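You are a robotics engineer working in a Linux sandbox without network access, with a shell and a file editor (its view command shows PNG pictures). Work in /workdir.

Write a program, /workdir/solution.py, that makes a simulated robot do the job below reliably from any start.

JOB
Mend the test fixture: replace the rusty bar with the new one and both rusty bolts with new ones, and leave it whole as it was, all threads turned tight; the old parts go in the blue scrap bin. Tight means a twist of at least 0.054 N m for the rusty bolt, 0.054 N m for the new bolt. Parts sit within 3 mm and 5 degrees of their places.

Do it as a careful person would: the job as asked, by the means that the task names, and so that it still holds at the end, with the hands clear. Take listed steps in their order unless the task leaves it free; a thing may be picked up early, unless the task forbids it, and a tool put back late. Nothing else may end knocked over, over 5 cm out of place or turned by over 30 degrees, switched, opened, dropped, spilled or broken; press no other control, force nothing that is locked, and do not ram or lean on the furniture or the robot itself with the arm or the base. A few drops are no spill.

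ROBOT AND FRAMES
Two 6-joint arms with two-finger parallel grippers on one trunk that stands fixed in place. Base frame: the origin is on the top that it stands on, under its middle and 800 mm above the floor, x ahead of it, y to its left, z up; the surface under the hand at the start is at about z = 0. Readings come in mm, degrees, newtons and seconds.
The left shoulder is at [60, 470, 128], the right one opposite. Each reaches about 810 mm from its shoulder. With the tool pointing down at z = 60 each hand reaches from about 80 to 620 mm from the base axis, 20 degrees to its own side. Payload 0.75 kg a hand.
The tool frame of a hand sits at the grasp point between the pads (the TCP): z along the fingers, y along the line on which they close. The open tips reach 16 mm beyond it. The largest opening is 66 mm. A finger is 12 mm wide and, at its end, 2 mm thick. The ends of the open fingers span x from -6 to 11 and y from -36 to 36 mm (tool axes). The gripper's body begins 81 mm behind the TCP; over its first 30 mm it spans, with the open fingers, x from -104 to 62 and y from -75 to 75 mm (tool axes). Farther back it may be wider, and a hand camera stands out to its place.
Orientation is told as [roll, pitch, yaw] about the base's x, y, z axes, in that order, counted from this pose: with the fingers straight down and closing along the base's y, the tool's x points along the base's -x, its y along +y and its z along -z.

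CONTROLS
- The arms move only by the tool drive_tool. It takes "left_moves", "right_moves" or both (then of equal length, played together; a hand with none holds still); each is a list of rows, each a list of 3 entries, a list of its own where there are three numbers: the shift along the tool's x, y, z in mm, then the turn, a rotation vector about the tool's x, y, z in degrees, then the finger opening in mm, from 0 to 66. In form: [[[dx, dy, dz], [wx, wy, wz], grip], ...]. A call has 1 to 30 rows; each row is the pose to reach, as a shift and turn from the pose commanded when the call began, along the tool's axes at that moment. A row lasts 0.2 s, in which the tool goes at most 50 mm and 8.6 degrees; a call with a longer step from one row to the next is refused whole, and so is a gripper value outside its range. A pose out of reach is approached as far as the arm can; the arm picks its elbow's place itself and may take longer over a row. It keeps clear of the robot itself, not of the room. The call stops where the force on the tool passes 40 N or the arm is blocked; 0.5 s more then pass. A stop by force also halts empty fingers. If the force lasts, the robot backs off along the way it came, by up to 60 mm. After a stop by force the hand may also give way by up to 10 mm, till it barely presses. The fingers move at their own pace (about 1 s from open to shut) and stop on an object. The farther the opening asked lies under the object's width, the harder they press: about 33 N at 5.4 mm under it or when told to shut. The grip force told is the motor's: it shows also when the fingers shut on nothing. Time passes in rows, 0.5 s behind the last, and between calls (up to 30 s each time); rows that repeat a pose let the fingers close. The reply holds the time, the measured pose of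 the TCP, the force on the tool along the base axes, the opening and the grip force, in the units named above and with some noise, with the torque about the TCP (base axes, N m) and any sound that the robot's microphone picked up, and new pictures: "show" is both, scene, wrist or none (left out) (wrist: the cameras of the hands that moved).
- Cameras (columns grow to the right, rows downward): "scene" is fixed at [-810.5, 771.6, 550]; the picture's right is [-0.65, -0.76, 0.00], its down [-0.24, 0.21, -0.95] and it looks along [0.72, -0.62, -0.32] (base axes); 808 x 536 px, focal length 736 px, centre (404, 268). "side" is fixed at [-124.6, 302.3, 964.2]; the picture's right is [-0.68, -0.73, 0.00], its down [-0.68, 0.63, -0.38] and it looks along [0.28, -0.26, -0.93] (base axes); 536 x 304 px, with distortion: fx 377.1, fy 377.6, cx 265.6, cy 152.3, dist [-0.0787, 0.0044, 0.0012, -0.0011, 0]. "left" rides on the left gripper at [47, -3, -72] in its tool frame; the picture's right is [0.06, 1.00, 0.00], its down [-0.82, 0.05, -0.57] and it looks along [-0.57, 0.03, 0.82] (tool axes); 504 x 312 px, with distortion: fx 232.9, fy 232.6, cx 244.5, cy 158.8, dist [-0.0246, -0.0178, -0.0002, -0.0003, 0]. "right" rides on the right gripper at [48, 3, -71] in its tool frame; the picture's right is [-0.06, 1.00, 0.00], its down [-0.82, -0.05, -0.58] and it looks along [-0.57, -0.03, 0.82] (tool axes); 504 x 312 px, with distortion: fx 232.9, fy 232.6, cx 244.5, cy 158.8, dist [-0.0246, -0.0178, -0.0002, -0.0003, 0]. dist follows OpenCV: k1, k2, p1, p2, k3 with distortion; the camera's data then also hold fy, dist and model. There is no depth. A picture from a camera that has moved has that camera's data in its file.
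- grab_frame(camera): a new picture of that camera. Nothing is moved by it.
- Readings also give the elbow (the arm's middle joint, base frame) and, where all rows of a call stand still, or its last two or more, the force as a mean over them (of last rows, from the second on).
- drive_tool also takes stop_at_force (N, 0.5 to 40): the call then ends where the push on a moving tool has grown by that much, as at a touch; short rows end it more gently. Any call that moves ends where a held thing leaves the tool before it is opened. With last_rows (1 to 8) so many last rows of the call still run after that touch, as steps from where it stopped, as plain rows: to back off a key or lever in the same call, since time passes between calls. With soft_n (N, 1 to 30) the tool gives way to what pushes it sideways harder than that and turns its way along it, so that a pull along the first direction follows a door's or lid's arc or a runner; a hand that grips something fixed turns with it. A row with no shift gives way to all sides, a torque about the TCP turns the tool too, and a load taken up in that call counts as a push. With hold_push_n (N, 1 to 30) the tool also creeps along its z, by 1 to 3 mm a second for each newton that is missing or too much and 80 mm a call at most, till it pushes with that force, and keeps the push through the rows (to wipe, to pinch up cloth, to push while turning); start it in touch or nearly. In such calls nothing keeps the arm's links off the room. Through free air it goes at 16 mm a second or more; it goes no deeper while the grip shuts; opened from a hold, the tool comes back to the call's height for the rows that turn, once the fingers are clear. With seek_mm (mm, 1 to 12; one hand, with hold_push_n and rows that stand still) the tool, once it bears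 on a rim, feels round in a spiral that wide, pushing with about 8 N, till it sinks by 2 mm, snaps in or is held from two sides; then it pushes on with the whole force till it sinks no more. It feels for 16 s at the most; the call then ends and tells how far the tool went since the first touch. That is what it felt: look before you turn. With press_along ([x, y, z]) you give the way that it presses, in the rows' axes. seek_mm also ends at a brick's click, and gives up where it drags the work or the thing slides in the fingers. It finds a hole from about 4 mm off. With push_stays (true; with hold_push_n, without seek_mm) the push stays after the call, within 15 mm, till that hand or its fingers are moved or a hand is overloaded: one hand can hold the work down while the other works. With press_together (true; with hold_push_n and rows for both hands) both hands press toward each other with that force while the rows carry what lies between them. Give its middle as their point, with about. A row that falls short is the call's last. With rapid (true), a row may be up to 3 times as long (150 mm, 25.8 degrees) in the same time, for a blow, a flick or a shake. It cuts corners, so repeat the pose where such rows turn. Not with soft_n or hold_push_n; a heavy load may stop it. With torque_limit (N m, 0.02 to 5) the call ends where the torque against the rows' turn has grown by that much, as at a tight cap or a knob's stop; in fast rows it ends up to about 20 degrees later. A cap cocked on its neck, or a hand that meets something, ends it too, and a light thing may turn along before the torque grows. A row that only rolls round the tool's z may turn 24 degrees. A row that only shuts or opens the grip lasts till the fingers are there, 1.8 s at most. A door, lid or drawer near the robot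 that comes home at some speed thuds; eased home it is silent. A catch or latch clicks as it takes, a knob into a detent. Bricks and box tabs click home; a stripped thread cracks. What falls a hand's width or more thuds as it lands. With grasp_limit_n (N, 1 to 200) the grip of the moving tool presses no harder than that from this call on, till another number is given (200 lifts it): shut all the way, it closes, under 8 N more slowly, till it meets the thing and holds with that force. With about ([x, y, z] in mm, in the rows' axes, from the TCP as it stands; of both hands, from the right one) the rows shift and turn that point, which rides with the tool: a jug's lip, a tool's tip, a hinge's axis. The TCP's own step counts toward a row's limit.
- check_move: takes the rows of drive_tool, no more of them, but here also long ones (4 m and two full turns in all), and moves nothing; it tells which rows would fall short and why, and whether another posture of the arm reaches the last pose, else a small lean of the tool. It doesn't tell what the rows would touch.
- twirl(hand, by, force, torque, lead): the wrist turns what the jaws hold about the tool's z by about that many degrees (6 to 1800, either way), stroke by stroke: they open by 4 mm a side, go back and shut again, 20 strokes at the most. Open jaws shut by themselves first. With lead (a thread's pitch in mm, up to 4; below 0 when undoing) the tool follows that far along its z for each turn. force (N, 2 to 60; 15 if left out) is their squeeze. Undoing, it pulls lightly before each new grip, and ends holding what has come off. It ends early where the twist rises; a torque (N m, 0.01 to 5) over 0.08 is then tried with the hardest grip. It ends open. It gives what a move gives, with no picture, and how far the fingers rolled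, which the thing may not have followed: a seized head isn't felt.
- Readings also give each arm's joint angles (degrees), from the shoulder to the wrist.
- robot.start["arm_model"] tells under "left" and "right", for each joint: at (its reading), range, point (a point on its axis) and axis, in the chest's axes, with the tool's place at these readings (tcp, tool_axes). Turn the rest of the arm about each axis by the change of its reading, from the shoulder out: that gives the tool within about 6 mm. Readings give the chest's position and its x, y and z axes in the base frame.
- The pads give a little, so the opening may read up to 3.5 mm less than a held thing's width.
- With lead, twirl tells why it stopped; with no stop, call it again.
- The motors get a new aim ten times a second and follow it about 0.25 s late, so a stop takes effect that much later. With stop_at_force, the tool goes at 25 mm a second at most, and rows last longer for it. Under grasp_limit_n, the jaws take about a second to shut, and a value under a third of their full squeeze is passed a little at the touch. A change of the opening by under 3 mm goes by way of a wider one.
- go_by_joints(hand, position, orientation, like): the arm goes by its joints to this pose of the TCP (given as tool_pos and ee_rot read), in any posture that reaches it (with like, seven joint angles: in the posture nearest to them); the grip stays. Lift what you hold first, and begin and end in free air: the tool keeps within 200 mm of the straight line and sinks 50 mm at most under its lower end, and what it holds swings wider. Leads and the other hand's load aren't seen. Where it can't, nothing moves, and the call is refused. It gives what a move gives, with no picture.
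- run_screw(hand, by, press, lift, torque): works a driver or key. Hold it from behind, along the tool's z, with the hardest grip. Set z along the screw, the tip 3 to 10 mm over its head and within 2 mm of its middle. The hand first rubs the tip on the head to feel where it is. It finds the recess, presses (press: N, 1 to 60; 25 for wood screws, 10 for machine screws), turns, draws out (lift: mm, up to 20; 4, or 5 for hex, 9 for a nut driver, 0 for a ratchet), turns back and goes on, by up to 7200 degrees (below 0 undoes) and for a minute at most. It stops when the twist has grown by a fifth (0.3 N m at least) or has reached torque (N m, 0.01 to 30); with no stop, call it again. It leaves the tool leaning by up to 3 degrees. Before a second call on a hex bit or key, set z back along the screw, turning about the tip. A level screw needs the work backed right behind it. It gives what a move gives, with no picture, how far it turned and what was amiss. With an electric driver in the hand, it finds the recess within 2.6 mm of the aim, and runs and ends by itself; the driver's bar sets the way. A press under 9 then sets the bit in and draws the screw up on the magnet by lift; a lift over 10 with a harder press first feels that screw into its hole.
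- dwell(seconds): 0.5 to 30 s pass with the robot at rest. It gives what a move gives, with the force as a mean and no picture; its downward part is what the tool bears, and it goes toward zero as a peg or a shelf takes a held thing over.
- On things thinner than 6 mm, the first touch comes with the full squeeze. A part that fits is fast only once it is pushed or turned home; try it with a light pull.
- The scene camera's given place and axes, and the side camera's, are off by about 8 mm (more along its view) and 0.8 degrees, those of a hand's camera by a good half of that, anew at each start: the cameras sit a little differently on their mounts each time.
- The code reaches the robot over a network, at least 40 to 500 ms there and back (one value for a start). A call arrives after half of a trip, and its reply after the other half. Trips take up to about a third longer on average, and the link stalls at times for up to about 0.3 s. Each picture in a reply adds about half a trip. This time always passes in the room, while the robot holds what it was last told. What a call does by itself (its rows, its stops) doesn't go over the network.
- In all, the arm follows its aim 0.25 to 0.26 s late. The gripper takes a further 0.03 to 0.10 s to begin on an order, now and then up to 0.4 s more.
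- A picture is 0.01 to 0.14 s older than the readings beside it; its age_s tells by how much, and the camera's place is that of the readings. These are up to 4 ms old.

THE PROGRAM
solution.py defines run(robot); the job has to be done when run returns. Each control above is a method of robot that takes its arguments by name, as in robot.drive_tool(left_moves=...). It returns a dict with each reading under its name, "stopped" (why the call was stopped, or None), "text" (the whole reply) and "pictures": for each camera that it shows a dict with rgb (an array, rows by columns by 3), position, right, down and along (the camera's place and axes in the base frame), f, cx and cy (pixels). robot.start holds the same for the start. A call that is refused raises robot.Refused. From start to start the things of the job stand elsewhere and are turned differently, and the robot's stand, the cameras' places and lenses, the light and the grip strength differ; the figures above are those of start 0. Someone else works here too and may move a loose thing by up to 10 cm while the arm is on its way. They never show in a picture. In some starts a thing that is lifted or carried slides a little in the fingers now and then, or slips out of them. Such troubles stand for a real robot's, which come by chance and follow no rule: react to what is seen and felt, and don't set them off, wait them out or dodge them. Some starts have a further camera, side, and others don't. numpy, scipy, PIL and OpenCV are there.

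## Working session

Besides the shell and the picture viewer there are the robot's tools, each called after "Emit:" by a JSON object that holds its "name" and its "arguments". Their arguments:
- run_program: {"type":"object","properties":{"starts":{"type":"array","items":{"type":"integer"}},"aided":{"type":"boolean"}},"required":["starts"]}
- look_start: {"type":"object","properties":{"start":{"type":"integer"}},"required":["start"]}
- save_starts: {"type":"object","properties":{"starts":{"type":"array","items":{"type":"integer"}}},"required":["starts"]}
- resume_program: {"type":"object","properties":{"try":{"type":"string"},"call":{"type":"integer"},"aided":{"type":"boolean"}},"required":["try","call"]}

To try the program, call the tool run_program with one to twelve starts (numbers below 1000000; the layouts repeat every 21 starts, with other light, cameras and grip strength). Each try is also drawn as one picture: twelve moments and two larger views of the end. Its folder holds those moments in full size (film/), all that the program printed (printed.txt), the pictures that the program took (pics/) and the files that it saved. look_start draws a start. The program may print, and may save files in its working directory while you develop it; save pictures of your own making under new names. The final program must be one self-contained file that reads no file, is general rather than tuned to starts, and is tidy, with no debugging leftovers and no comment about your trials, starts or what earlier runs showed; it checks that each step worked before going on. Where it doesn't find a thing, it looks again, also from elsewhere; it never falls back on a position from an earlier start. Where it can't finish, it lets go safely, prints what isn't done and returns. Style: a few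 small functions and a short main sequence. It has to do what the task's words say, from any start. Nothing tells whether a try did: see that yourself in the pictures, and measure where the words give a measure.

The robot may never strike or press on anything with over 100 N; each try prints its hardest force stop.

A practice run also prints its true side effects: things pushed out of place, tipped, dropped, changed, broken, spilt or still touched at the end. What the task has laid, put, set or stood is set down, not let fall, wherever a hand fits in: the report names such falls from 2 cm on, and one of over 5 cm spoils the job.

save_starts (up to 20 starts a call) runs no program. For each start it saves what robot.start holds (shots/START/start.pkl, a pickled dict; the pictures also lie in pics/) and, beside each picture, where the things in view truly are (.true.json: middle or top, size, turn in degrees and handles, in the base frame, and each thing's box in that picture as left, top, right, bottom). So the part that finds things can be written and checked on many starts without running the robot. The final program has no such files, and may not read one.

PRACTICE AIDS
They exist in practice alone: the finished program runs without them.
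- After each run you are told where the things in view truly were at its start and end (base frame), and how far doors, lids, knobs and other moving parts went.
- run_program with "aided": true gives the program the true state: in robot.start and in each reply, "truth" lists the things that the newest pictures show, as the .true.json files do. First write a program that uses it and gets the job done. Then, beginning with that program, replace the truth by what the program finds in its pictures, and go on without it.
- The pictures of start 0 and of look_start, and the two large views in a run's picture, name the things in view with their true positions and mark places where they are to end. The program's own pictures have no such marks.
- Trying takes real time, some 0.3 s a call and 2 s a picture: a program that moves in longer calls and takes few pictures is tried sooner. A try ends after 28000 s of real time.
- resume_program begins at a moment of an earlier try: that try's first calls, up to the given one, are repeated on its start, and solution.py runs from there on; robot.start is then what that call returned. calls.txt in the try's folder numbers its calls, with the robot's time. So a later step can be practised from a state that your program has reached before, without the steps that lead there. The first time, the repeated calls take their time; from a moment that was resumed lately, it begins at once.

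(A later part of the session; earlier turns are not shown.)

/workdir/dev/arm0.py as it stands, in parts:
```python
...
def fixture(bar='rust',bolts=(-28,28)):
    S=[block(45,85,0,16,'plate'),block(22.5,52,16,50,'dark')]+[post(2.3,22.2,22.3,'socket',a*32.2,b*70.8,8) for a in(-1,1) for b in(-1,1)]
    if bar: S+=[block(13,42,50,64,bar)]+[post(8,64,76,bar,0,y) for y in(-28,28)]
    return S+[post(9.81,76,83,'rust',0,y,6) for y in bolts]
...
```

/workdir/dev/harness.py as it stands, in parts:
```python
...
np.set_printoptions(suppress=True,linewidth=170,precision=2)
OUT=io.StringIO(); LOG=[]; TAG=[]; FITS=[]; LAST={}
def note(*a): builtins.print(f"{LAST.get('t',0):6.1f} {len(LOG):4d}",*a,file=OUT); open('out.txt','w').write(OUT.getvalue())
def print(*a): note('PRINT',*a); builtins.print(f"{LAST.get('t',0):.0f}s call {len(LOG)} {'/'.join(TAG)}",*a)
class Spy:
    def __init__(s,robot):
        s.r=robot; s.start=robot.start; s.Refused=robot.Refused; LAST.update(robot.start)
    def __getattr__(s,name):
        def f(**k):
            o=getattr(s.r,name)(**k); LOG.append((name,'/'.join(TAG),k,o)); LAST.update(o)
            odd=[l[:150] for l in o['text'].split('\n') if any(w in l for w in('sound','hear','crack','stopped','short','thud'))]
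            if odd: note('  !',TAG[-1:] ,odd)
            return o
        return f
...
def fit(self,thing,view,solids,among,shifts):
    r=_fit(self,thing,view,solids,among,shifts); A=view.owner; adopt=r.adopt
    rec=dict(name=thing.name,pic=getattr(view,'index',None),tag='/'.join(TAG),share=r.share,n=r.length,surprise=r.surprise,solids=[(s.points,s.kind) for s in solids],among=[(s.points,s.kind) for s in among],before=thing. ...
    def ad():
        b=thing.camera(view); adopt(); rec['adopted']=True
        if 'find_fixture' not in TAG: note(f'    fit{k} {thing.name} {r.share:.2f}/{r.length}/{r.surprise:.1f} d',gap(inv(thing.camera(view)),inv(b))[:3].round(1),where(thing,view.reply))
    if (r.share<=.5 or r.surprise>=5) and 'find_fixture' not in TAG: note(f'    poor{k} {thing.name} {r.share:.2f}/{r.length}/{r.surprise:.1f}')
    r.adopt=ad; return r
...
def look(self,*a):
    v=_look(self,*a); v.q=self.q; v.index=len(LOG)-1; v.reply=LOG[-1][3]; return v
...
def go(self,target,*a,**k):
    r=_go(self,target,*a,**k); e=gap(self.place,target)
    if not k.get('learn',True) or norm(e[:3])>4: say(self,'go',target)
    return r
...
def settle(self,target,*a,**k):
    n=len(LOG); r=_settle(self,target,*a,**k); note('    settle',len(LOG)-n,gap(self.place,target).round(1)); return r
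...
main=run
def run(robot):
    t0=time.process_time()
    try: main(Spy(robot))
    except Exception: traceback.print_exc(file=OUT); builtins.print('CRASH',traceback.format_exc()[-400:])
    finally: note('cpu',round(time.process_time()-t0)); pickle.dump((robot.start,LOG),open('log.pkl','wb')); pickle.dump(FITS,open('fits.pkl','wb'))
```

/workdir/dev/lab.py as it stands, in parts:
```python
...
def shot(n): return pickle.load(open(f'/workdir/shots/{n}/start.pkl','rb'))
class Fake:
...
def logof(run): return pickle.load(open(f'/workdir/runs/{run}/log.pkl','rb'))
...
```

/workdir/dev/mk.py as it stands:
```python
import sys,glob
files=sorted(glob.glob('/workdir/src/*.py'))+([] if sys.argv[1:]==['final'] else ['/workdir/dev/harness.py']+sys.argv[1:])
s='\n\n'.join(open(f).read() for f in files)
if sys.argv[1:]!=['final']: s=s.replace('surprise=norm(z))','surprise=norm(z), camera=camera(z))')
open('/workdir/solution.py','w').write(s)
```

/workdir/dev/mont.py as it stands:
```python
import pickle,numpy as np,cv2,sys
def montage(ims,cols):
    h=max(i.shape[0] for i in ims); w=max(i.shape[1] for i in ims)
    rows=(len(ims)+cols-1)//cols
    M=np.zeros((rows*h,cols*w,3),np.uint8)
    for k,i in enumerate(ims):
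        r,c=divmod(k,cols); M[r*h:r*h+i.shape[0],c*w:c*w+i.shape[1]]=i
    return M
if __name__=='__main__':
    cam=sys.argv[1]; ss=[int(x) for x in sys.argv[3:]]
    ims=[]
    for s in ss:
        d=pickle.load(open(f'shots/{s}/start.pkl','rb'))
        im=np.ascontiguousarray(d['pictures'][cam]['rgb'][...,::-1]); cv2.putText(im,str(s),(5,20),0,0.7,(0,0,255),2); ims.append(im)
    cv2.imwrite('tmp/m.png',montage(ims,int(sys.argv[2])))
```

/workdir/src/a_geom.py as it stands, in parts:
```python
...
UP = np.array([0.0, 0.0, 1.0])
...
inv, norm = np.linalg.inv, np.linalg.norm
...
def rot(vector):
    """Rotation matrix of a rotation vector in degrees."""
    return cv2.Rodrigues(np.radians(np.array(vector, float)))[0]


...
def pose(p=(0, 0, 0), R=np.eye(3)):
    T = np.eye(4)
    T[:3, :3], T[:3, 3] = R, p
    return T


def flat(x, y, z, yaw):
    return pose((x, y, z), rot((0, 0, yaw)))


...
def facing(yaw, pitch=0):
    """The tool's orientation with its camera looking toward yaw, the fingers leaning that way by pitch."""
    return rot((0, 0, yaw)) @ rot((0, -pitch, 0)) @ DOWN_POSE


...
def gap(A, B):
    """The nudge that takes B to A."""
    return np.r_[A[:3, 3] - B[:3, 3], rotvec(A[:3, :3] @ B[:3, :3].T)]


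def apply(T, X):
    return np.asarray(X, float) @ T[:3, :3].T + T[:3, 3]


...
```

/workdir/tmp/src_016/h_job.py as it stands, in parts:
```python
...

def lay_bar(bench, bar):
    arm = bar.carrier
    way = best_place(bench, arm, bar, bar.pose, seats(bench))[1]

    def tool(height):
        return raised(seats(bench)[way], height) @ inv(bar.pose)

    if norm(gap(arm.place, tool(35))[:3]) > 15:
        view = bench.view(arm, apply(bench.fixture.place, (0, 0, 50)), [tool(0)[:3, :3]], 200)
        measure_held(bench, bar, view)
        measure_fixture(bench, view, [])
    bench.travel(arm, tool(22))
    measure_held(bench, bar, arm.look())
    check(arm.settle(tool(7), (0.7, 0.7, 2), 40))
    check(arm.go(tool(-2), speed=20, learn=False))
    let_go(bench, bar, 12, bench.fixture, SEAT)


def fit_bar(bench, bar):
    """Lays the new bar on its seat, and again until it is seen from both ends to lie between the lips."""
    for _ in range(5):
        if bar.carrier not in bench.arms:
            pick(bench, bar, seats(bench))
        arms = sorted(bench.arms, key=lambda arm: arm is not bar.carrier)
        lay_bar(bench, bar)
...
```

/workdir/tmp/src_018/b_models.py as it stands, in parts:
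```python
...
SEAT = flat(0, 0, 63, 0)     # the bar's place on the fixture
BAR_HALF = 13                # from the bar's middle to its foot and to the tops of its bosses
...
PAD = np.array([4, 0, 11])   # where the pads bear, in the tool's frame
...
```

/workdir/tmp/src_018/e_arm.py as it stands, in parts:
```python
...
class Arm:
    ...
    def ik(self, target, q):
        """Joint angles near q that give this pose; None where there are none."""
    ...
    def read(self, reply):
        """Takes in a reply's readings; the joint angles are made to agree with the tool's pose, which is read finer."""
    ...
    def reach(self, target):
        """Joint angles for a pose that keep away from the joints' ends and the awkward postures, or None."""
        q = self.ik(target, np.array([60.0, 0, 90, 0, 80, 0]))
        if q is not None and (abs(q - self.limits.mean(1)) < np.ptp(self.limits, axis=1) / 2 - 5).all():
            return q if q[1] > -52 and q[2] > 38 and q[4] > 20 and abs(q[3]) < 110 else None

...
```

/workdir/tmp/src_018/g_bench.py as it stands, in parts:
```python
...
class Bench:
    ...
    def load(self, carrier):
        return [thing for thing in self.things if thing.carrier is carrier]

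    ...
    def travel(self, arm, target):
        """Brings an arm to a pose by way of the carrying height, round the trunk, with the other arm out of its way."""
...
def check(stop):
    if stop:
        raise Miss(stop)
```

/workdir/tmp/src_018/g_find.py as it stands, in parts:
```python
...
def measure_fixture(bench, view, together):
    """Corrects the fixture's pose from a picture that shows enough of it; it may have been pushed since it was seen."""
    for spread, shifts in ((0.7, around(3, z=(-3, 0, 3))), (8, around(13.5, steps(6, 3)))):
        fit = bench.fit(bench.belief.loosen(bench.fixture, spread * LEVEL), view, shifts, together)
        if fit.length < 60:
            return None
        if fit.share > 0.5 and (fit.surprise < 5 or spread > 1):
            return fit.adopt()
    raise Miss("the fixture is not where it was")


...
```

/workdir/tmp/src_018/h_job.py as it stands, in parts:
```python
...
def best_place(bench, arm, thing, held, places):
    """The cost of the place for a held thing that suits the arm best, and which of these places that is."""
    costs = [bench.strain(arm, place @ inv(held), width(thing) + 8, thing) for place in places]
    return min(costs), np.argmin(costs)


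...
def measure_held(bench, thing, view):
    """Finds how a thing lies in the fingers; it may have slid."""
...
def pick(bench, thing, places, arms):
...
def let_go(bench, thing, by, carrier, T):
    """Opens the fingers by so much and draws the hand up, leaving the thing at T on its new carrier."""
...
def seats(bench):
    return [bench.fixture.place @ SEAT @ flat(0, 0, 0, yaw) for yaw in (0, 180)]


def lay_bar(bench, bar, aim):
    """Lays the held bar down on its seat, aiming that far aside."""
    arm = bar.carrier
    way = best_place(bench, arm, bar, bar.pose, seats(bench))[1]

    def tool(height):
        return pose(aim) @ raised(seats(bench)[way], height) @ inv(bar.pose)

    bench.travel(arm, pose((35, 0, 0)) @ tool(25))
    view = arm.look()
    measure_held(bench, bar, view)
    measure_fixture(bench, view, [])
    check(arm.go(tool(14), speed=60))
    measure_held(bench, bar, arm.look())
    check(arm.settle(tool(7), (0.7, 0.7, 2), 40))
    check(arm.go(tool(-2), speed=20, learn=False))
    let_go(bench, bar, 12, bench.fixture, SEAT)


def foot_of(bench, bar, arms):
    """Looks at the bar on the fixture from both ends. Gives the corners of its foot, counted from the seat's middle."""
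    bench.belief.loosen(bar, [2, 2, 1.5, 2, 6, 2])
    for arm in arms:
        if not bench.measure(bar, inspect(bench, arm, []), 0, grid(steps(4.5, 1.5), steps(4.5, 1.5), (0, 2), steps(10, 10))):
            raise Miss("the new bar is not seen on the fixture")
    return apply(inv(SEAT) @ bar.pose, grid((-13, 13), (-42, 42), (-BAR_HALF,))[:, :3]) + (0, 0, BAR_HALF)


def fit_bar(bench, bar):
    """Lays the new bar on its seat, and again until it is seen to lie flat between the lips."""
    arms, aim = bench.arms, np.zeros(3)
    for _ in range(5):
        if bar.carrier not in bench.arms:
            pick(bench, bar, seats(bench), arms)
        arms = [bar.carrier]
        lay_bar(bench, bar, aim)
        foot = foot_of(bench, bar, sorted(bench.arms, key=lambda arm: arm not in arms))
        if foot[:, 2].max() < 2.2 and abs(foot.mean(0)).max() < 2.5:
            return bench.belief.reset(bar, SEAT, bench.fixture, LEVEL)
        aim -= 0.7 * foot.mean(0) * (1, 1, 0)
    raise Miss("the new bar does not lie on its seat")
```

View /workdir/tmp/m.png

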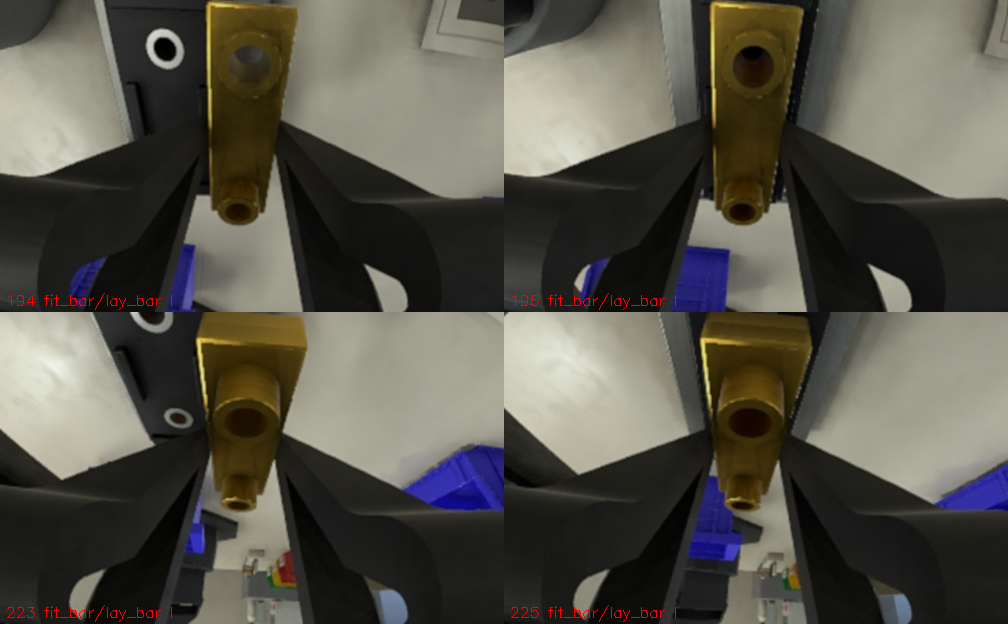

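```bash
cd /workdir && python - <<'EOF'
def sub(path, old, new, count=1):
    s=open(path).read()
    assert old in s, (path, old)
    open(path,'w').write(s.replace(old,new,count))
s=open('src/h_job.py').read()
a=s.index('def lay_bar'); b=s.index('def foot_of')
s=s[:a]+'''def lay_bar(bench, bar):
    """Sets one corner of the held bar down between the seat's lips, slides it up to them and lays the bar flat."""
    arm = bar.carrier
    way, ahead = best_place(bench, arm, bar, bar.pose, seats(bench))[1], np.array([1, -arm.sign, 0])

    def tool(slide, height, lean=1):
        corner = apply(bench.fixture.place @ SEAT, ahead * (13, 42, 0) - UP * BAR_HALF)
        tilt = pose(corner + slide * ahead + height * UP, rot((3.2 * arm.sign * lean, 8 * lean, 0))) @ pose(-corner)
        return tilt @ seats(bench)[way] @ inv(bar.pose)

    bench.travel(arm, pose((40, 0, 0)) @ tool(0, 30))
    view = arm.look()
    measure_held(bench, bar, view)
    measure_fixture(bench, view, [])
    check(arm.go(tool(-3.5, 14), speed=60))
    check(arm.settle(tool(-3.5, 6), (1, 1, 2), 40))
    check(arm.go(tool(-3.5, -4), speed=20, learn=False))
    floor = gap(arm.place, tool(-3.5, 0))[2] - 1
    check(arm.go(tool(3, floor), speed=10, learn=False))
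    check(arm.go(tool(2.5, floor - 1, 0), speed=4, learn=False))
    let_go(bench, bar, 12, bench.fixture, SEAT)


'''+s[b:]
s=s.replace("    arms, aim = bench.arms, np.zeros(3)\n","    arms = bench.arms\n").replace("lay_bar(bench, bar, aim)","lay_bar(bench, bar)").replace("        aim -= 0.7 * foot.mean(0) * (1, 1, 0)\n","")
open('src/h_job.py','w').write(s)
sub('src/g_find.py','if fit.length < 60:','if fit.length < 30:')

sub('dev/harness.py','''        def f(**k):
            o=getattr(s.r,name)(**k); LOG''','''        def f(**k):
            if len(LOG)<len(OLD):
                n,_,k0,o=OLD[len(LOG)]; assert n==name,(n,name,len(LOG))
            else: o=getattr(s.r,name)(**k)
            LOG''')
sub('dev/harness.py','''s.r=robot; s.start=robot.start; s.Refused=robot.Refused; LAST.update(robot.start)''','''s.r=robot; s.start=robot.start; s.Refused=robot.Refused
        if REPLAY:
            s.start,L=pickle.load(open(f'/workdir/runs/{REPLAY[0]}/log.pkl','rb')); OLD.extend(L[:REPLAY[1]])
        LAST.update(s.start)''')
sub('dev/harness.py','FITS=[]; LAST={}','FITS=[]; LAST={}; OLD=[]; REPLAY=None')
sub('dev/harness.py','''    try: main(Spy(robot))''','''    spy=Spy(robot)
    try: main(spy)''')
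sub('dev/harness.py','pickle.dump((robot.start,LOG)','pickle.dump((spy.start,LOG)')
EOF
cat > dev/e11.py <<'EOF'
REPLAY=('018_start37',185)
def fit_bar(bench, bar):
    arms=bench.arms
    for k in range(10):
        if bar.carrier not in bench.arms: pick(bench, bar, seats(bench), [bench.left if k<6 else bench.right])
        arms=[bar.carrier]
        lay_bar(bench, bar)
        foot = foot_of(bench, bar, sorted(bench.arms, key=lambda arm: arm not in arms))
    raise SystemError
EOF
python dev/mk.py dev/e11.py; sed -n 183,188p runs/018_start37/calls.txt | cut -c1-150; head -3 runs/018_start37/calls.txt | cut -c1-200
```

```text
183 383.6 s drive_tool
184 384.6 s drive_tool
185 386.6 s drive_tool
186 388.7 s drive_tool
187 393.4 s drive_tool
188 395.2 s drive_tool
1 2.9 s drive_tool
2 7.0 s drive_tool
3 7.1 s grab_frame
```

Emit:
{"name": "resume_program", "arguments": {"try": "018_start37", "call": 185, "aided": true}}

```text
start 37: the program ran to its end; ended at 633 s after 129 calls; force stops 0; side effects: none; picture: runs/019_start37/film.png
truly, at the start (base frame, mm): new bar middle [100.0, 283.0, 13.0], turned -118.0 degrees; new bolt middle [225.0, 30.0, 20.0], turned 165.0 degrees; new bolt middle [229.0, 155.0, 20.0], turned 92.0 degrees; rusty bar middle [120.0, -70.0, 63.0], turned -90.0 degrees; rusty bolt middle [120.0, -42.0, 63.0], turned -90.0 degrees; rusty bolt middle [120.0, -98.0, 63.0], turned -90.0 degrees; blue scrap bin top [94.0, -278.0, 3.0], turned -117.0 degrees; fixture leaflet middle [385.0, 139.0, 133.0], turned -93.0 degrees; parts bin middle [432.0, -211.0, 38.0], turned -92.0 degrees; vise release button middle [515.0, -73.0, 48.0], slid to -0.0 (shut 0.0, open 6.0); test fixture middle [120.0, -70.0, 27.0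], turned -90.0 degrees; vise handle middle [564.0, -186.0, 47.0], turned to 0.0 degrees (shut 0.0, open 360.0); long bolt middle [555.0, 24.0, 89.0], turned -90.0 degrees; blue scrap bin middle [93.0, -278.0, 38.0], turned -117.0 degrees; test block middle [563.0, 41.0, 43.0], turned -90.0 degrees; vise jaw middle [564.0, -4.0, 33.0], slid to 61.6 (shut 0.0, open 97.0)
truly, at the end (base frame, mm): new bar middle [117.0, 279.0, 13.0], turned -89.0 degrees; new bolt middle [225.0, 30.0, 20.0], turned 165.0 degrees; new bolt middle [229.0, 155.0, 20.0], turned 92.0 degrees; rusty bar middle [97.0, -282.0, 16.0], turned -27.0 degrees; rusty bolt middle [45.0, -285.0, 23.0], turned 153.0 degrees; rusty bolt middle [71.0, -233.0, 23.0], turned -27.0 degrees; blue scrap bin top [94.0, -278.0, 3.0], turned -117.0 degrees; blue scrap bin middle [93.0, -278.0, 38.0], turned -117.0 degrees; spares board middle [105.0, 118.0, 12.0], turned -97.0 degrees; fixture leaflet middle [385.0, 139.0, 133.0], turned -93.0 degrees; test fixture middle [120.0, -70.0, 27.0], turned -90.0 degrees; test block middle [245.0, 590.0, 34.0], turned -102.0 degrees; parts bin middle [432.0, -211.0, 38.0], turned -92.0 degrees; test block middle [395.0, 610.0, 34.0], turned -82.0 degrees
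truly, parts that move: vise release button slides from 0 (shut) to 6 (open) mm: -0 at the start, -0 to -0 on the way, -0 at the end; vise handle turns from 0 (shut) to 360 (open) degrees: 0 at the start, 0 to 0 on the way, 0 at the end; vise jaw slides from 0 (shut) to 97 (open) mm: 61.6 at the start, 61.6 to 61.6 on the way, 61.6 at the end
419s call 186  Trouble: the left arm does not reach that far.
421s call 188  Trouble: the left arm does not reach that far.
458s call 211  Trouble: the left arm does not reach that far.
495s call 234  Trouble: the left arm does not reach that far.
533s call 257  Trouble: the left arm does not reach that far.
571s call 280  Trouble: the left arm does not reach that far.
608s call 303  Trouble: the left arm does not reach that far.
633s call 314  Not done: fitting the new bar, putting in new bolt 1, putting in new bolt 2, tightening new bolt 1, tightening new bolt 2.
```

```bash
cd /workdir/dev && cat > t40.py <<'EOF'
from lab import *
b=Bench(Fake(shot(16))); A=b.left
print(A.limits.T)
for pitch in (0,25):
  for y in (-70,-120):
    for x,z,rx,ry in ((120,63,0,0),(120,160,0,0),(160,160,0,0),(160,100,3.2,8),(160,160,3.2,8),(160,160,-3.2,8),(160,160,-3.2,-8),(120,63,3.2,8)):
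        T=pose((x,y,z),rot((rx,ry,0)))@pose(R=facing(-90,pitch))@pose(-PAD)
        q=A.ik(T,np.array([60.0,0,90,0,80,0])); print(pitch,y,x,z,rx,ry,None if q is None else q.round(0),A.reach(T) is not None)
EOF
python t40.py
```

```text
[[-175. -104.    2. -175. -105. -175.]
 [ 175.   70.  178.  175.  126.  175.]]
0 -70 120 63 0 0 [84. 43. 53. -0. 84. -6.] True
0 -70 120 160 0 0 [ 84.  46.  29.  -0. 105.  -6.] False
0 -70 160 160 0 0 [ 80.  51.  20.  -0. 109. -10.] False
0 -70 160 100 3.2 8 [ 77.  52.  29.   7. 103. -12.] False
0 -70 160 160 3.2 8 None False
0 -70 160 160 -3.2 8 [ 76.  46.  29.   9. 103. -12.] False
0 -70 160 160 -3.2 -8 [82. 41. 39. -8. 96. -9.] True
0 -70 120 63 3.2 8 [81. 48. 44.  7. 92. -9.] True
0 -120 120 63 0 0 None False
0 -120 120 160 0 0 None False
0 -120 160 160 0 0 None False
0 -120 160 100 3.2 8 None False
0 -120 160 160 3.2 8 None False
0 -120 160 160 -3.2 8 None False
0 -120 160 160 -3.2 -8 None False
0 -120 120 63 3.2 8 None False
25 -70 120 63 0 0 [ 82.  25.  88.   5.  42. -10.] True
25 -70 120 160 0 0 [82. 20. 76.  4. 58. -9.] True
25 -70 160 160 0 0 [ 78.  22.  74.   6.  60. -14.] True
25 -70 160 100 3.2 8 [ 75.  27.  76.  15.  58. -20.] True
25 -70 160 160 3.2 8 [ 75.  26.  68.  14.  68. -17.] True
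25 -70 160 160 -3.2 8 [ 74.  21.  76.  17.  58. -20.] True
25 -70 160 160 -3.2 -8 [ 81.  19.  80.  -3.  52. -10.] True
25 -70 120 63 3.2 8 [ 79.  28.  83.  15.  50. -17.] True
25 -120 120 63 0 0 [83. 35. 72.  4. 49. -9.] True
25 -120 120 160 0 0 [83. 32. 58.  3. 65. -8.] True
25 -120 160 160 0 0 [ 79.  33.  55.   5.  67. -12.] True
25 -120 160 100 3.2 8 [ 76.  38.  58.  14.  65. -16.] True
25 -120 160 160 3.2 8 [ 76.  38.  46.  13.  76. -13.] True
25 -120 160 160 -3.2 8 [ 76.  32.  59.  15.  64. -16.] True
25 -120 160 160 -3.2 -8 [82. 30. 63. -4. 58. -9.] True
25 -120 120 63 3.2 8 [ 80.  38.  66.  13.  57. -13.] True
```

```bash
cd /workdir && python - <<'EOF'
def sub(path, old, new, count=1):
    s=open(path).read()
    assert old in s, (path, old)
    open(path,'w').write(s.replace(old,new,count))
sub('src/h_job.py','np.array([1, -arm.sign, 0])','np.array([1, arm.sign, 0])')
sub('src/h_job.py','rot((3.2 * arm.sign * lean, 8 * lean, 0))','rot((-3.2 * arm.sign * lean, 8 * lean, 0))')
sub('src/h_job.py','pose((40, 0, 0)) @ tool(0, 30))','pose((36, 0, 0)) @ tool(0, 30))')
EOF
python dev/mk.py dev/e11.py
```

```text
(no output)
```

Emit:
{"name": "resume_program", "arguments": {"try": "018_start37", "call": 185, "aided": true}}

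```text
start 37: the program ran to its end; ended at 1228 s after 445 calls; force stops 0; side effects: none; picture: runs/020_start37/film.png
truly, at the start (base frame, mm): new bar middle [100.0, 283.0, 13.0], turned -118.0 degrees; new bolt middle [225.0, 30.0, 20.0], turned 165.0 degrees; new bolt middle [229.0, 155.0, 20.0], turned 92.0 degrees; rusty bar middle [120.0, -70.0, 63.0], turned -90.0 degrees; rusty bolt middle [120.0, -42.0, 63.0], turned -90.0 degrees; rusty bolt middle [120.0, -98.0, 63.0], turned -90.0 degrees; blue scrap bin top [94.0, -278.0, 3.0], turned -117.0 degrees; fixture leaflet middle [385.0, 139.0, 133.0], turned -93.0 degrees; parts bin middle [432.0, -211.0, 38.0], turned -92.0 degrees; vise release button middle [515.0, -73.0, 48.0], slid to -0.0 (shut 0.0, open 6.0); test fixture middle [120.0, -70.0, 27.0], turned -90.0 degrees; vise handle middle [564.0, -186.0, 47.0], turned to 0.0 degrees (shut 0.0, open 360.0); long bolt middle [555.0, 24.0, 89.0], turned -90.0 degrees; blue scrap bin middle [93.0, -278.0, 38.0], turned -117.0 degrees; test block middle [563.0, 41.0, 43.0], turned -90.0 degrees; vise jaw middle [564.0, -4.0, 33.0], slid to 61.6 (shut 0.0, open 97.0)
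truly, at the end (base frame, mm): new bar middle [120.0, -70.0, 63.0], turned -90.0 degrees; new bolt middle [225.0, 30.0, 20.0], turned 165.0 degrees; new bolt middle [229.0, 155.0, 20.0], turned 92.0 degrees; rusty bar middle [97.0, -282.0, 16.0], turned -27.0 degrees; rusty bolt middle [45.0, -285.0, 23.0], turned 153.0 degrees; rusty bolt middle [71.0, -233.0, 23.0], turned -27.0 degrees; blue scrap bin top [94.0, -278.0, 3.0], turned -117.0 degrees; test fixture middle [120.0, -70.0, 27.0], turned -90.0 degrees; blue scrap bin middle [93.0, -278.0, 38.0], turned -117.0 degrees; spares board middle [105.0, 118.0, 12.0], turned -97.0 degrees; fixture leaflet middle [385.0, 139.0, 133.0], turned -93.0 degrees; parts bin middle [432.0, -211.0, 38.0], turned -92.0 degrees; vise release button middle [515.0, -73.0, 48.0], slid to -0.0 (shut 0.0, open 6.0)
truly, parts that move: vise release button slides from 0 (shut) to 6 (open) mm: -0 at the start, -0 to -0 on the way, -0 at the end; vise handle turns from 0 (shut) to 360 (open) degrees: 0 at the start, 0 to 0 on the way, 0 at the end; vise jaw slides from 0 (shut) to 97 (open) mm: 61.6 at the start, 61.6 to 61.6 on the way, 61.6 at the end
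702s call 337  Trouble: the fingers have not closed on the new bar.
CRASH t recent call last):
  File "solution.py", line 1486, in run
    try: main(spy)
         ~~~~^^^^^
  File "solution.py", line 1389, in run
    while job and persist(bench, *job[0][1:]):
                  ~~~~~~~^^^^^^^^^^^^^^^^^^^^
  File "solution.py", line 1357, in persist
    step(bench, *args)
    ~~~~^^^^^^^^^^^^^^
  File "solution.py", line 1499, in fit_bar
    raise SystemError
SystemError
```

```bash
cd /workdir; sed -n '/> lay_bar/,$p' runs/020_start37/out.txt | awk '/> lay_bar/{p=1} /> inspect/{p=0} p||/foot|PRINT/' | grep -v "op 3[78]\|new bar 0" | cut -c13-150
```

```text
> lay_bar new bar
    settle 2 [ 0.5  0.1 -1.7  0.1  0.   0.1]
    go [ 0.3 -1.   7.3 -0.6 -0.   0.2] F [ 0.7 -5.8  2.7] Tz 0.06 op 25.4
    go [-4.3 -1.8  0.9 -0.4  0.1 -0.4] F [-1.8  1.5 -2.7] Tz 0.07 op 25.4
    go [-3.  -1.9  4.4 -0.4  0.3 -0.2] F [-0.6 -4.2  0.5] Tz 0.07 op 25.4
    foot [ 0.4 -2.   1.9] [ 3.8 -0.4  4.1 -0. ] [([120.0, -72.0, 65.0], -90.0, 3)] [([120.0, -70.0, 27.0], -90.0, 0)]
> lay_bar new bar
    fit43 test fixture 0.81/51/2.4 d [-0.4 -2.6  3.3] at [119.  -73.6  -0. ] -0 0.0 T([120.0, -70.0, 27.0], -90.0, 0)
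    settle 3 [-0.7 -0.1 -0.8 -0.   0.1 -0.2]
    go [-0.7 -2.1  7.4 -0.9  0.1 -0. ] F [ 0.4 -3.4  2.4] Tz -0.04 op 25.7
    go [-2.7 -1.1  1.1 -0.4 -0.3 -0.4] F [-1.9  1.  -5.6] Tz 0.08 op 25.7
    go [-1.4 -1.1  2.3 -0.3  0.1 -0. ] F [-0.3  2.9 -3.1] Tz 0.03 op 25.7
    foot [ 0.7 -0.5  0.2] [-0.8  0.9 -0.6  1.1] [([120.0, -70.0, 63.0], -90.0, 0)] [([120.0, -70.0, 27.0], -90.0, 0)]
> lay_bar new bar
    fit51 test fixture 0.78/47/2.3 d [-1.6 -1.3  3.1] at [118.4 -72.5  -0. ] -0 0.0 T([120.0, -70.0, 27.0], -90.0, 0)
    settle 1 [-0.5 -0.3  0.6  0.  -0.1 -0.1]
    go [-0.6 -1.9  6.6 -1.   0.1 -0. ] F [ 1.2 -5.7  4.3] Tz -0.04 op 25.9
    go [-4.1 -1.9  0.9 -0.5 -0.1 -0.7] F [ 1.2 -9.3 -2.8] Tz -0.08 op 25.9
    go [-0.3 -1.2  2.8 -0.4  0.3 -0.2] F [-0.4  3.3 -1.6] Tz 0.03 op 25.9
    foot [ 0.2 -0.2 -0.1] [-0.2 -0.  -0.2 -0.1] [([120.0, -70.0, 63.0], -90.0, 0)] [([120.0, -70.0, 27.0], -90.0, 0)]
> lay_bar new bar
    fit59 test fixture 0.79/50/2.4 d [-1.6 -1.4  3.2] at [118.8 -72.3  -0. ] -0 0.0 T([120.0, -70.0, 27.0], -90.0, 0)
    settle 4 [-0.6  0.5 -0.7  0.1 -0.1 -0. ]
    go [-0.4 -1.9  6.7 -0.8  0.  -0.1] F [ 1.2 -3.4  2. ] Tz -0.03 op 25.9
    go [-2.4 -1.8  0.6 -0.5  0.  -0.3] F [-0.4 -7.2 -5.2] Tz 0.02 op 25.9
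    go [-0.3 -0.7  2.2 -0.5 -0.  -0.3] F [ 0.   0.3 -5.4] Tz -0.05 op 25.9
    foot [ 0.4 -0.1  0. ] [-0.1 -0.   0.1  0.2] [([120.0, -70.0, 63.0], -90.0, 0)] [([120.0, -70.0, 27.0], -90.0, 0)]
> lay_bar new bar
    fit67 test fixture 0.75/50/1.6 d [-1.2 -0.2  1.4] at [118.6 -71.6  -0. ] 0 0.0 T([120.0, -70.0, 27.0], -90.0, 0)
    settle 4 [ 0.  -0.5  0.2 -0.  -0.2  0.1]
    go [-0.8 -2.7  4.9 -0.7  0.  -0.2] F [-0.2 -2.3 -1. ] Tz 0.04 op 25.8
    go [-2.4 -2.8  1.8 -0.5  0.1 -0.6] F [ 0.3 -8.4 -1.2] Tz -0.06 op 25.8
    go [-1.4 -2.1  2.2 -0.3  0.  -0.3] F [ 0.5 -5.8 -2.8] Tz 0.0 op 25.8
    foot [ 0.8 -0.4  0.1] [-0.2  0.   0.3  0.5] [([120.0, -70.0, 63.0], -90.0, 0)] [([120.0, -70.0, 27.0], -90.0, 0)]
PRINT Trouble: the fingers have not closed on the new bar.
> lay_bar new bar
    fit77 test fixture 0.84/46/0.8 d [-0.1  0.2  1. ] at [117.7 -68.5  -0. ] 0 0.0 T([120.0, -70.0, 27.0], -90.0, 0)
    go [-1.1 -0.3 -3.9  0.3  0.  -0.2] F [ 0.8 -4.9 -3.4] Tz 0.0 op 25.3
    settle 4 [-0.7  0.5 -2.2  0.1 -0.2 -0. ]
    go [-0.3 -1.2  4.3 -0.4  0.1 -0.2] F [-0.5  6.8 -3. ] Tz 0.03 op 25.3
    go [-3.4 -3.4  1.5 -1.1 -0.1 -0.6] F [ 0.7 -3.5 -4.5] Tz 0.0 op 25.3
    go [-1.7 -2.6  2.8 -0.6  0.1 -0.3] F [ 0.9 -9.6 -1. ] Tz -0.02 op 25.3
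    foot [ 0.2 -0.2 -0.2] [-0.3 -0.3 -0.1 -0.2] [([120.0, -70.0, 63.0], -90.0, 0)] [([120.0, -70.0, 27.0], -90.0, 0)]
> lay_bar new bar
    fit85 test fixture 0.87/45/1.1 d [-0.  -0.1  1.7] at [118.5 -69.7  -0. ] -0 0.0 T([120.0, -70.0, 27.0], -90.0, 0)
    go [-1.5  0.1 -6.4  0.3 -0.1 -0.3] F [  2.1 -12.8  -1.2] Tz -0.03 op 25.7
    settle 4 [-0.4 -1.1 -0.2 -0.  -0.1 -0.1]
    go [-0.6 -1.1  4.4 -0.3  0.1 -0.1] F [ 0.5  1.9 -2.7] Tz 0.01 op 25.7
    go [-3.2 -2.9  1.4 -0.8 -0.  -0.5] F [ 0.6 -9.8 -2.1] Tz -0.02 op 25.7
    go [-1.8 -2.2  2.6 -0.3  0.2 -0.3] F [-1.1  5.2 -5. ] Tz -0.07 op 25.7
    foot [ 0.4 -0.4 -0.3] [-0.9  0.2 -0.8  0.3] [([120.0, -70.0, 63.0], -90.0, 0)] [([120.0, -70.0, 27.0], -90.0, 0)]
> lay_bar new bar
    fit93 test fixture 0.79/47/0.9 d [0.1 0.2 1.5] at [118.5 -68.6  -0. ] -0 0.0 T([120.0, -70.0, 27.0], -90.0, 0)
    settle 2 [-0.6 -0.6  0.6 -0.  -0.1 -0.1]
    go [-0.5 -1.9  3.7 -0.3  0.3 -0.1] F [ 1.4 -7.5  4.5] Tz -0.03 op 25.5
    go [-5.6 -3.6  1.6 -0.9  0.1 -0.4] F [-0.9 -2.4 -2.5] Tz 0.01 op 25.5
    go [-3.6 -3.6  6.3 -0.7  0.2 -0.3] F [-0.2  0.6  1.1] Tz -0.02 op 25.5
    foot [-2.2 -1.   1.3] [ 3.4  3.2 -0.6 -0.8] [([120.0, -70.0, 65.0], -90.0, 9)] [([120.0, -70.0, 27.0], -90.0, 0)]
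> lay_bar new bar
    fit101 test fixture 0.83/47/0.8 d [ 0.2 -0.8  1.1] at [119.  -69.7  -0. ] -1 0.0 T([120.0, -70.0, 27.0], -90.0, 0)
    settle 2 [-0.4 -0.3  0.1  0.1 -0.  -0.2]
    go [-0.4 -0.7  4.1 -0.6  0.1 -0. ] F [  1.7 -10.1   5.8] Tz -0.04 op 25.5
    go [-5.  -4.   1.4 -1.1 -0.  -0.3] F [  0.4 -14.5  -1.1] Tz -0.02 op 25.5
    go [-4.1 -3.   6.5 -1.   0.2 -0.3] F [ 0.9 -5.8  1.7] Tz 0.02 op 25.5
    foot [-1.8 -0.2  1.4] [ 3.2  3.4 -0.6 -0.4] [([120.0, -70.0, 65.0], -90.0, 9)] [([120.0, -70.0, 27.0], -90.0, 0)]
> lay_bar new bar
    fit109 test fixture 0.82/47/0.8 d [ 0.1 -0.7  1. ] at [119.5 -70.   -0. ] -1 0.0 T([120.0, -70.0, 27.0], -90.0, 0)
    settle 3 [-0.3  0.2 -0.3  0.2 -0.1  0.2]
    go [-0.2 -1.   4.1 -0.4  0.   0.1] F [ 1.9 -9.4  4.7] Tz -0.03 op 25.6
    go [-5.2 -3.8  1.6 -0.9 -0.1 -0.4] F [-0.1 -4.9 -5.3] Tz 0.02 op 25.6
    go [-4.2 -2.7  6.7 -0.9  0.2 -0.2] F [ 0.2 -7.1  1.7] Tz -0.02 op 25.6
    foot [-2.1 -0.5  1.7] [ 3.6  3.7 -0.3 -0.2] [([120.0, -70.0, 65.0], -90.0, 9)] [([120.0, -70.0, 27.0], -90.0, 0)]
> lay_bar new bar
    fit117 test fixture 0.85/46/0.8 d [ 0.1 -1.2  0.6] at [120.1 -70.5  -0. ] -1 0.0 T([120.0, -70.0, 27.0], -90.0, 0)
    settle 3 [-0.5 -0.5  0.8 -0.   0.  -0.1]
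    go [-0.2 -1.3  4.3 -0.2  0.1 -0.1] F [-0.5 -5.1  1.6] Tz 0.01 op 25.7
    go [-4.4 -4.7  0.5 -1.  -0.  -0.3] F [  0.2 -10.4  -3.1] Tz 0.05 op 25.7
    go [-2.6 -2.3  6.2 -0.8  0.1 -0. ] F [ 0.4 -7.   2.3] Tz 0.05 op 25.7
    foot [-0.6  1.5  1.6] [-0.4  4.2 -1.   3.6] [([120.0, -69.0, 65.0], -90.0, 3)] [([120.0, -70.0, 27.0], -90.0, 0)]
> lay_bar new bar
    fit125 test fixture 0.83/42/0.6 d [-0.2 -0.   1. ] at [120.  -70.7  -0. ] -1 0.0 T([120.0, -70.0, 27.0], -90.0, 0)
    settle 3 [-0.3 -0.8 -0.6 -0.2  0.  -0. ]
    go [ 0.5  0.8  4.2  0.3 -0.2 -0. ] F [-1.2 -4.8  0.2] Tz -0.05 op 25.7
    go [-2.6  2.7  1.1  0.6 -0.   0.3] F [-2.2 -1.5 -2.6] Tz -0.03 op 25.7
    go [-1.4  1.5  1.8  0.3  0.2 -0. ] F [0.8 3.8 4.2] Tz -0.01 op 25.7
    foot [ 0.4 -0.2  0.1] [-0.2  0.5 -0.3  0.4] [([120.0, -70.0, 63.0], -90.0, 0)] [([120.0, -70.0, 27.0], -90.0, 0)]
> lay_bar new bar
    fit133 test fixture 0.86/39/0.2 d [-0.2 -0.   0.2] at [120.1 -71.3  -0. ] -1 0.0 T([120.0, -70.0, 27.0], -90.0, 0)
    settle 1 [-0.1 -0.6 -1.1 -0.  -0.   0. ]
    go [0.1 1.4 3.6 0.3 0.  0. ] F [0.8 0.9 1.1] Tz 0.0 op 25.6
    go [-2.8  2.2  1.2  0.4  0.1  0.2] F [0.  7.1 0.2] Tz 0.02 op 25.6
    go [-1.8  1.3  2.   0.2  0.3  0.3] F [-0.4  3.1  2.3] Tz -0.04 op 25.6
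    foot [ 0.3 -0.8 -0.5] [-0.7 -0.2 -0.7 -0.2] [([120.0, -70.0, 63.0], -90.0, 0)] [([120.0, -70.0, 27.0], -90.0, 0)]
> lay_bar new bar
    fit141 test fixture 0.83/42/0.7 d [-0.  -0.5  0.9] at [120.8 -71.2  -0. ] -1 0.0 T([120.0, -70.0, 27.0], -90.0, 0)
    settle 2 [ 0.6 -0.  -0.3 -0.1 -0.2 -0.2]
    go [ 0.8  1.7  4.3  0.2 -0.1 -0.2] F [ 0.3 -2.4  0.8] Tz 0.02 op 25.5
    go [-2.7  2.3  1.2  0.5 -0.1 -0. ] F [-1.6  0.6 -4.8] Tz -0.03 op 25.5
    go [-1.8  1.4  2.2  0.2  0.1  0.1] F [-1.1  1.1 -1.8] Tz 0.02 op 25.5
    foot [ 0.4 -1.2  0. ] [-0.2  0.1 -0.1  0.2] [([120.0, -70.0, 63.0], -90.0, 0)] [([120.0, -70.0, 27.0], -90.0, 0)]
> lay_bar new bar
    fit149 test fixture 0.86/40/0.7 d [-0.4 -0.7  0.8] at [121.3 -70.9  -0. ] -1 0.0 T([120.0, -70.0, 27.0], -90.0, 0)
    settle 1 [-0.4  0.4  0.   0.1  0.1  0.1]
    go [ 0.4  1.6  4.4  0.2 -0.1  0.1] F [-0.5 -0.5  1.4] Tz -0.03 op 25.4
    go [-2.9  2.1  1.2  0.4  0.2  0.1] F [-1.2  2.2 -0.4] Tz -0.02 op 25.4
    go [-2.   1.8  2.4  0.2  0.2 -0. ] F [0.8 2.3 2.1] Tz -0.03 op 25.4
    foot [ 0.3 -0.5 -0.3] [-0.7  0.3 -0.9  0.2] [([120.0, -70.0, 63.0], -90.0, 0)] [([120.0, -70.0, 27.0], -90.0, 0)]
```

```bash
cd /workdir && sed -n '/> lay_bar/,$p' runs/020_start37/out.txt | grep -B4 -A1 "> lay_bar" | grep -v "> take\|> lay_bar\|^--" | cut -c13-160 | awk '/new bar/ || /op 2[0-9]/' ; grep -A8 "fingers have not" runs/020_start37/out.txt | cut -c1-150| head -3; grep -B8 "fingers have not" runs/020_start37/out.txt | cut -c1-150
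```

```text
    fit34 new bar 0.66/107/1.3 d [-0.2  0.6 -1. ] at [156.8 -71.4  87.9] 180 9.1 rel [ 5.  -0.2  9.6] 0.2 T([158.0, -71.0, 84.0], -90.0, 9)
    go [-0.6  1.3 -2.   0.4  0.1 -0.2] F [ 0.1  1.  -3.9] Tz -0.01 op 25.7
    fit42 new bar 0.75/92/0.6 d [-0.1 -0.2  0.2] at [157.8 -72.7  97.2] -0 8.5 rel [ 4.1 -0.1 12. ] 24.8 T([159.0, -70.0, 98.0], -90.0, 9)
    go [-0.7  0.1 -4.2  0.5  0.1 -0. ] F [ 0.9 -3.  -2.8] Tz 0.0 op 25.9
    fit50 new bar 0.76/90/1.2 d [-0.3  0.2 -0.1] at [154.6 -69.4  95.2] -1 9.4 rel [ 6.7 -0.3 11.4] 24.1 T([157.0, -67.0, 95.0], -90.0, 9)
    go [-0.1  1.3 -4.3  0.7 -0.   0. ] F [ 0.7 -2.  -3.1] Tz -0.04 op 25.9
    fit58 new bar 0.79/99/0.8 d [-0.3  0.3  0.3] at [157.3 -71.8  95.9] -0 8.6 rel [ 3.1 -0.2 11.4] 24.8 T([159.0, -70.0, 95.0], -89.0, 8)
    go [ 0.4  0.4 -5.   0.7 -0.1  0. ] F [-0.2 -0.2 -5. ] Tz -0.01 op 25.8
    fit66 new bar 0.76/95/0.7 d [-0.2  0.5  0.1] at [154.9 -69.7  94.7] -0 8.8 rel [ 3.9 -0.2 10.5] 25.0 T([157.0, -68.0, 94.0], -90.0, 9)
    go [-0.1  0.2 -6.7  0.6  0.1  0.1] F [ 1.4 -4.6 -2.8] Tz 0.02 op 25.3
    fit76 new bar 0.72/119/2.0 d [-0.1 -0.2 -0.2] at [154.5 -67.5  90.8] 0 10.5 rel [ 3.9 -0.1 11.5] 0.1 T([157.0, -68.0, 91.0], -90.0, 10)
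    go [ 0.1  0.7 -5.1  0.5 -0.   0. ] F [  1.3 -13.9  -1.6] Tz 0.02 op 25.7
    fit84 new bar 0.70/106/1.2 d [-0.2 -0.3 -0.2] at [156.9 -69.   91.4] -1 9.3 rel [ 5.5 -0.2 11.9] 0.1 T([158.0, -68.0, 92.0], -90.0, 9)
    go [ 0.2  0.5 -4.1  0.4 -0.   0. ] F [ 0.6 -8.6 -0.3] Tz -0.02 op 25.5
    fit92 new bar 0.76/120/1.0 d [-0.2  0.2  0.2] at [155.4 -67.3  94.8] -1 9.6 rel [ 3.4 -0.2 12. ] -0.8 T([157.0, -67.0, 95.0], -90.0, 9)
    go [ 0.3 -0.1 -0.8  0.2 -0.  -0.2] F [  2.2 -10.5  -0.7] Tz -0.01 op 25.5
    fit100 new bar 0.72/118/1.2 d [-0.2  0.4  0. ] at [156.8 -67.1  95.9] -1 9.6 rel [ 3.4 -0.1 10.8] -0.2 T([158.0, -66.0, 96.0], -90.0, 9)
    go [ 0.2  2.  -5.2  0.7  0.  -0.1] F [-0.4  0.5 -3.3] Tz 0.03 op 25.6
    fit108 new bar 0.76/118/1.7 d [-0.2  0.6  0.2] at [157.2 -68.1  94.1] -1 10.2 rel [ 3.1 -0.1 10.8] -0.5 T([158.0, -67.0, 95.0], -90.0, 9)
    go [ 0.5 -0.6 -0.2  0.  -0.1  0. ] F [ 0.9 -8.2 -0.5] Tz -0.04 op 25.7
    fit116 new bar 0.74/118/1.6 d [-0.2  0.6  0.9] at [158.2 -69.3  94.6] -2 9.9 rel [ 4.  -0.1 12.3] -0.0 T([158.0, -68.0, 95.0], -90.0, 9)
    go [-0.5 -0.9 -5.9 -0.9  0.3  0.2] F [ 0.9  3.1 -3.5] Tz -0.05 op 25.7
    fit124 new bar 0.75/119/1.3 d [ 0.  -0.1  0.1] at [157.1 -72.5  96.6] -1 7.5 rel [ 3.8  0.  11.6] -0.3 T([157.0, -71.0, 97.0], -90.0, 7)
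    go [ 0.   0.3 -1.8 -0.3  0.1  0.1] F [-0.6 -0.1 -4.6] Tz 0.05 op 25.6
    fit132 new bar 0.78/120/0.3 d [-0.  -0.2  0.1] at [159.  -72.7  96.8] -1 8.5 rel [ 3.5 -0.  10.8] -0.4 T([159.0, -71.0, 97.0], -90.0, 8)
    go [-1.6 -0.9 -3.9 -0.4  0.2 -0.1] F [ 0.2  1.7 -3.3] Tz 0.02 op 25.5
    fit140 new bar 0.82/119/0.2 d [-0.  -0.   0.2] at [157.8 -73.5  95.3] -1 8.7 rel [ 3.9 -0.  11.4] -0.3 T([157.0, -71.0, 95.0], -90.0, 8)
    go [-0.9  0.2 -3.3 -0.5  0.2 -0.1] F [-0.4  2.9 -3.5] Tz 0.03 op 25.4
    fit148 new bar 0.80/118/0.5 d [-0.  -0.2  0.2] at [158.6 -72.1  95.2] -1 9.1 rel [ 3.6 -0.  11.5] -0.7 T([157.0, -70.0, 95.0], -90.0, 9)
 701.5  337 PRINT Trouble: the fingers have not closed on the new bar.
 701.5  337 > withdraw
 704.9  339     go [-0.5 -0.6 -0.5 -0.1 -0.1 -0.1] F [-0.3 -0.4 -1.6] Tz -0.02 op 43.9
 679.6  325     foot [ 0.8 -0.4  0.1] [-0.2  0.   0.3  0.5] [([120.0, -70.0, 63.0], -90.0, 0)] [([120.0, -70.0, 27.0], -90.0, 0)]
 679.6  325 > pick new bar
 679.6  325     plan left -91 25
 679.6  325 > inspect left
 688.3  328     fit72 test fixture 0.72/292/0.7 d [ 0.  -0.5  0.5] at [118.6 -70.2  -0. ] -0 0.0 T([120.0, -70.0, 27.0], -90.0, 0)
 692.3  331     fit73 test fixture 0.64/190/1.5 d [0.3 1.9 1.7] at [118.1 -69.8  -0. ] 0 0.0 T([120.0, -70.0, 27.0], -90.0, 0)
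 699.9  336     settle 4 [ 0.2  0.6 -1.2 -0.1  0.   0.2]
 699.9  336 > take left new bar 35
 701.5  337 PRINT Trouble: the fingers have not closed on the new bar.
```

```bash
cd /workdir/dev && python fv.py 020_start37 2 1 35,43,93,125 && python - <<'EOF'
import pickle
F=pickle.load(open('/workdir/runs/020_start37/fits.pkl','rb')); print([(f['share'],f['n']) for f in F[35:37]])
EOF
```

```text
[(np.float64(0.8397066095354693), np.int64(18)), (np.float64(0.879192591721897), np.int64(159))]
```

View /workdir/tmp/m.png

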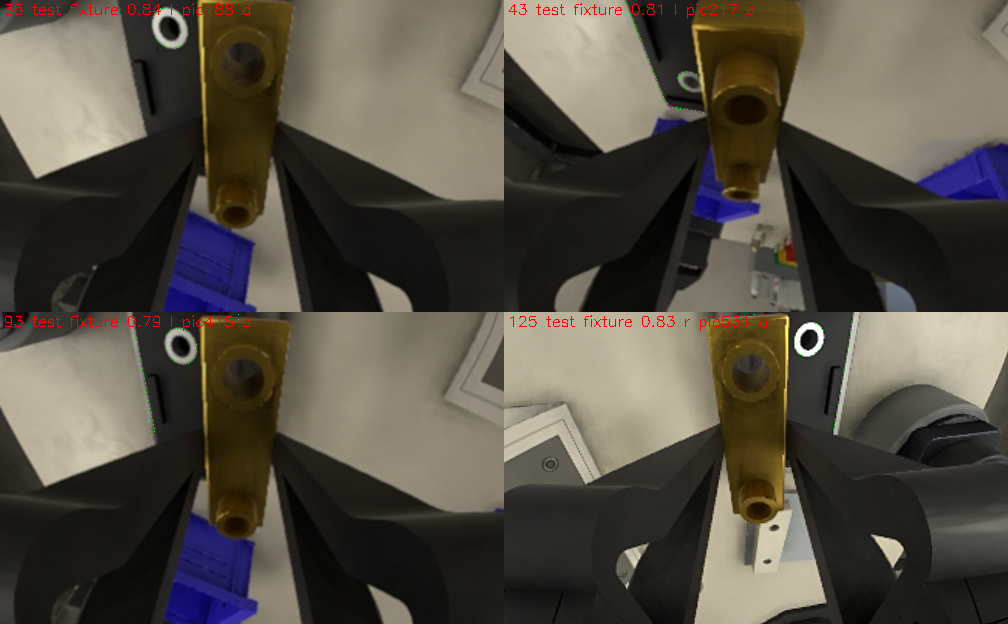

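```bash
cd /workdir/dev && python - <<'EOF'
from lab import *
st,L=logof('020_start37')
for i in range(331,339):
    n,t,k,o=L[i]; print(i,n,t,k.get('grasp_limit_n'),[r[2] for r in k.get('left_moves',[])][:1],o.get('left_opening'),o.get('left_grasp_force'),o.get('left_tool_pos'),o.get('left_contact_force'),o['t'])
print(L[336][3]['text'][:900])
EOF
```

```text
331 drive_tool pick 200 [42.0] 41.9 0.0 [117.3, -72.2, 103.2] [-0.1, 1.1, -0.5] 693.8
332 drive_tool pick None [42.0] 41.9 0.0 [117.9, -72.4, 74.2] [0.7, 1.6, -1.4] 695.6
333 drive_tool pick None [42.0] 41.9 0.1 [115.3, -72.5, 73.9] [-0.2, -0.6, -0.4] 697.0
334 drive_tool pick None [42.0] 41.9 0.1 [114.7, -72.7, 73.9] [0.2, -3.0, -2.1] 698.4
335 drive_tool pick None [42.0] 41.9 0.1 [116.9, -70.9, 72.4] [0.3, -0.7, -0.4] 699.9
336 drive_tool pick/take 200 [0.0] 37.8 20.2 [116.2, -70.1, 72.3] [0.8, 1.6, 0.3] 701.5
337 drive_tool withdraw 200 [43.8] 43.9 0.0 [116.5, -70.3, 72.5] [1.5, 1.3, -2.1] 702.5
338 drive_tool withdraw None [43.8] 43.9 0.0 [116.6, -71.9, 158.0] [-0.3, -0.4, -1.6] 704.9
t: 701.5
left_tool_pos: [116.2, -70.1, 72.3]
left_ee_rot: [1.9, -26.2, -90.2]
left_contact_force: [0.8, 1.6, 0.3]
left_mean force: [-0.3, 1.42, -0.6]
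left_torque: [-0.15, -0.08, 0.01]
left_opening: 37.8
left_grasp_force: 20.2
left_joint angles: [83.7, 25.1, 0.0, 89.1, 1.6, 39.6, -7.2]
left_elbow: [80.2, 291.3, 376.5]
right_tool_pos: [159.6, -316.6, 230.5]
right_ee_rot: [0.6, 0.7, 0.3]
right_contact_force: [0.1, 0.4, 0.5]
right_mean force: [0.9, 1.09, 0.59]
right_torque: [-0.06, 0.06, -0.01]
right_opening: 65.6
right_grasp_force: 0.1
right_joint angles: [56.0, -33.6, 0.0, 119.9, 0.9, 93.6, 55.7]
right_elbow: [-5.6, -568.2, 409.5]
left joints allow a turn about the tool's z of: [160.0, -180.0]
chest position: [0.1, 0.1, 128.2]
chest axes: [[1.0, 0.0, 0.0], [0.0, 1.0, 0.0], [0.0, 0.0, 1.0]]
```

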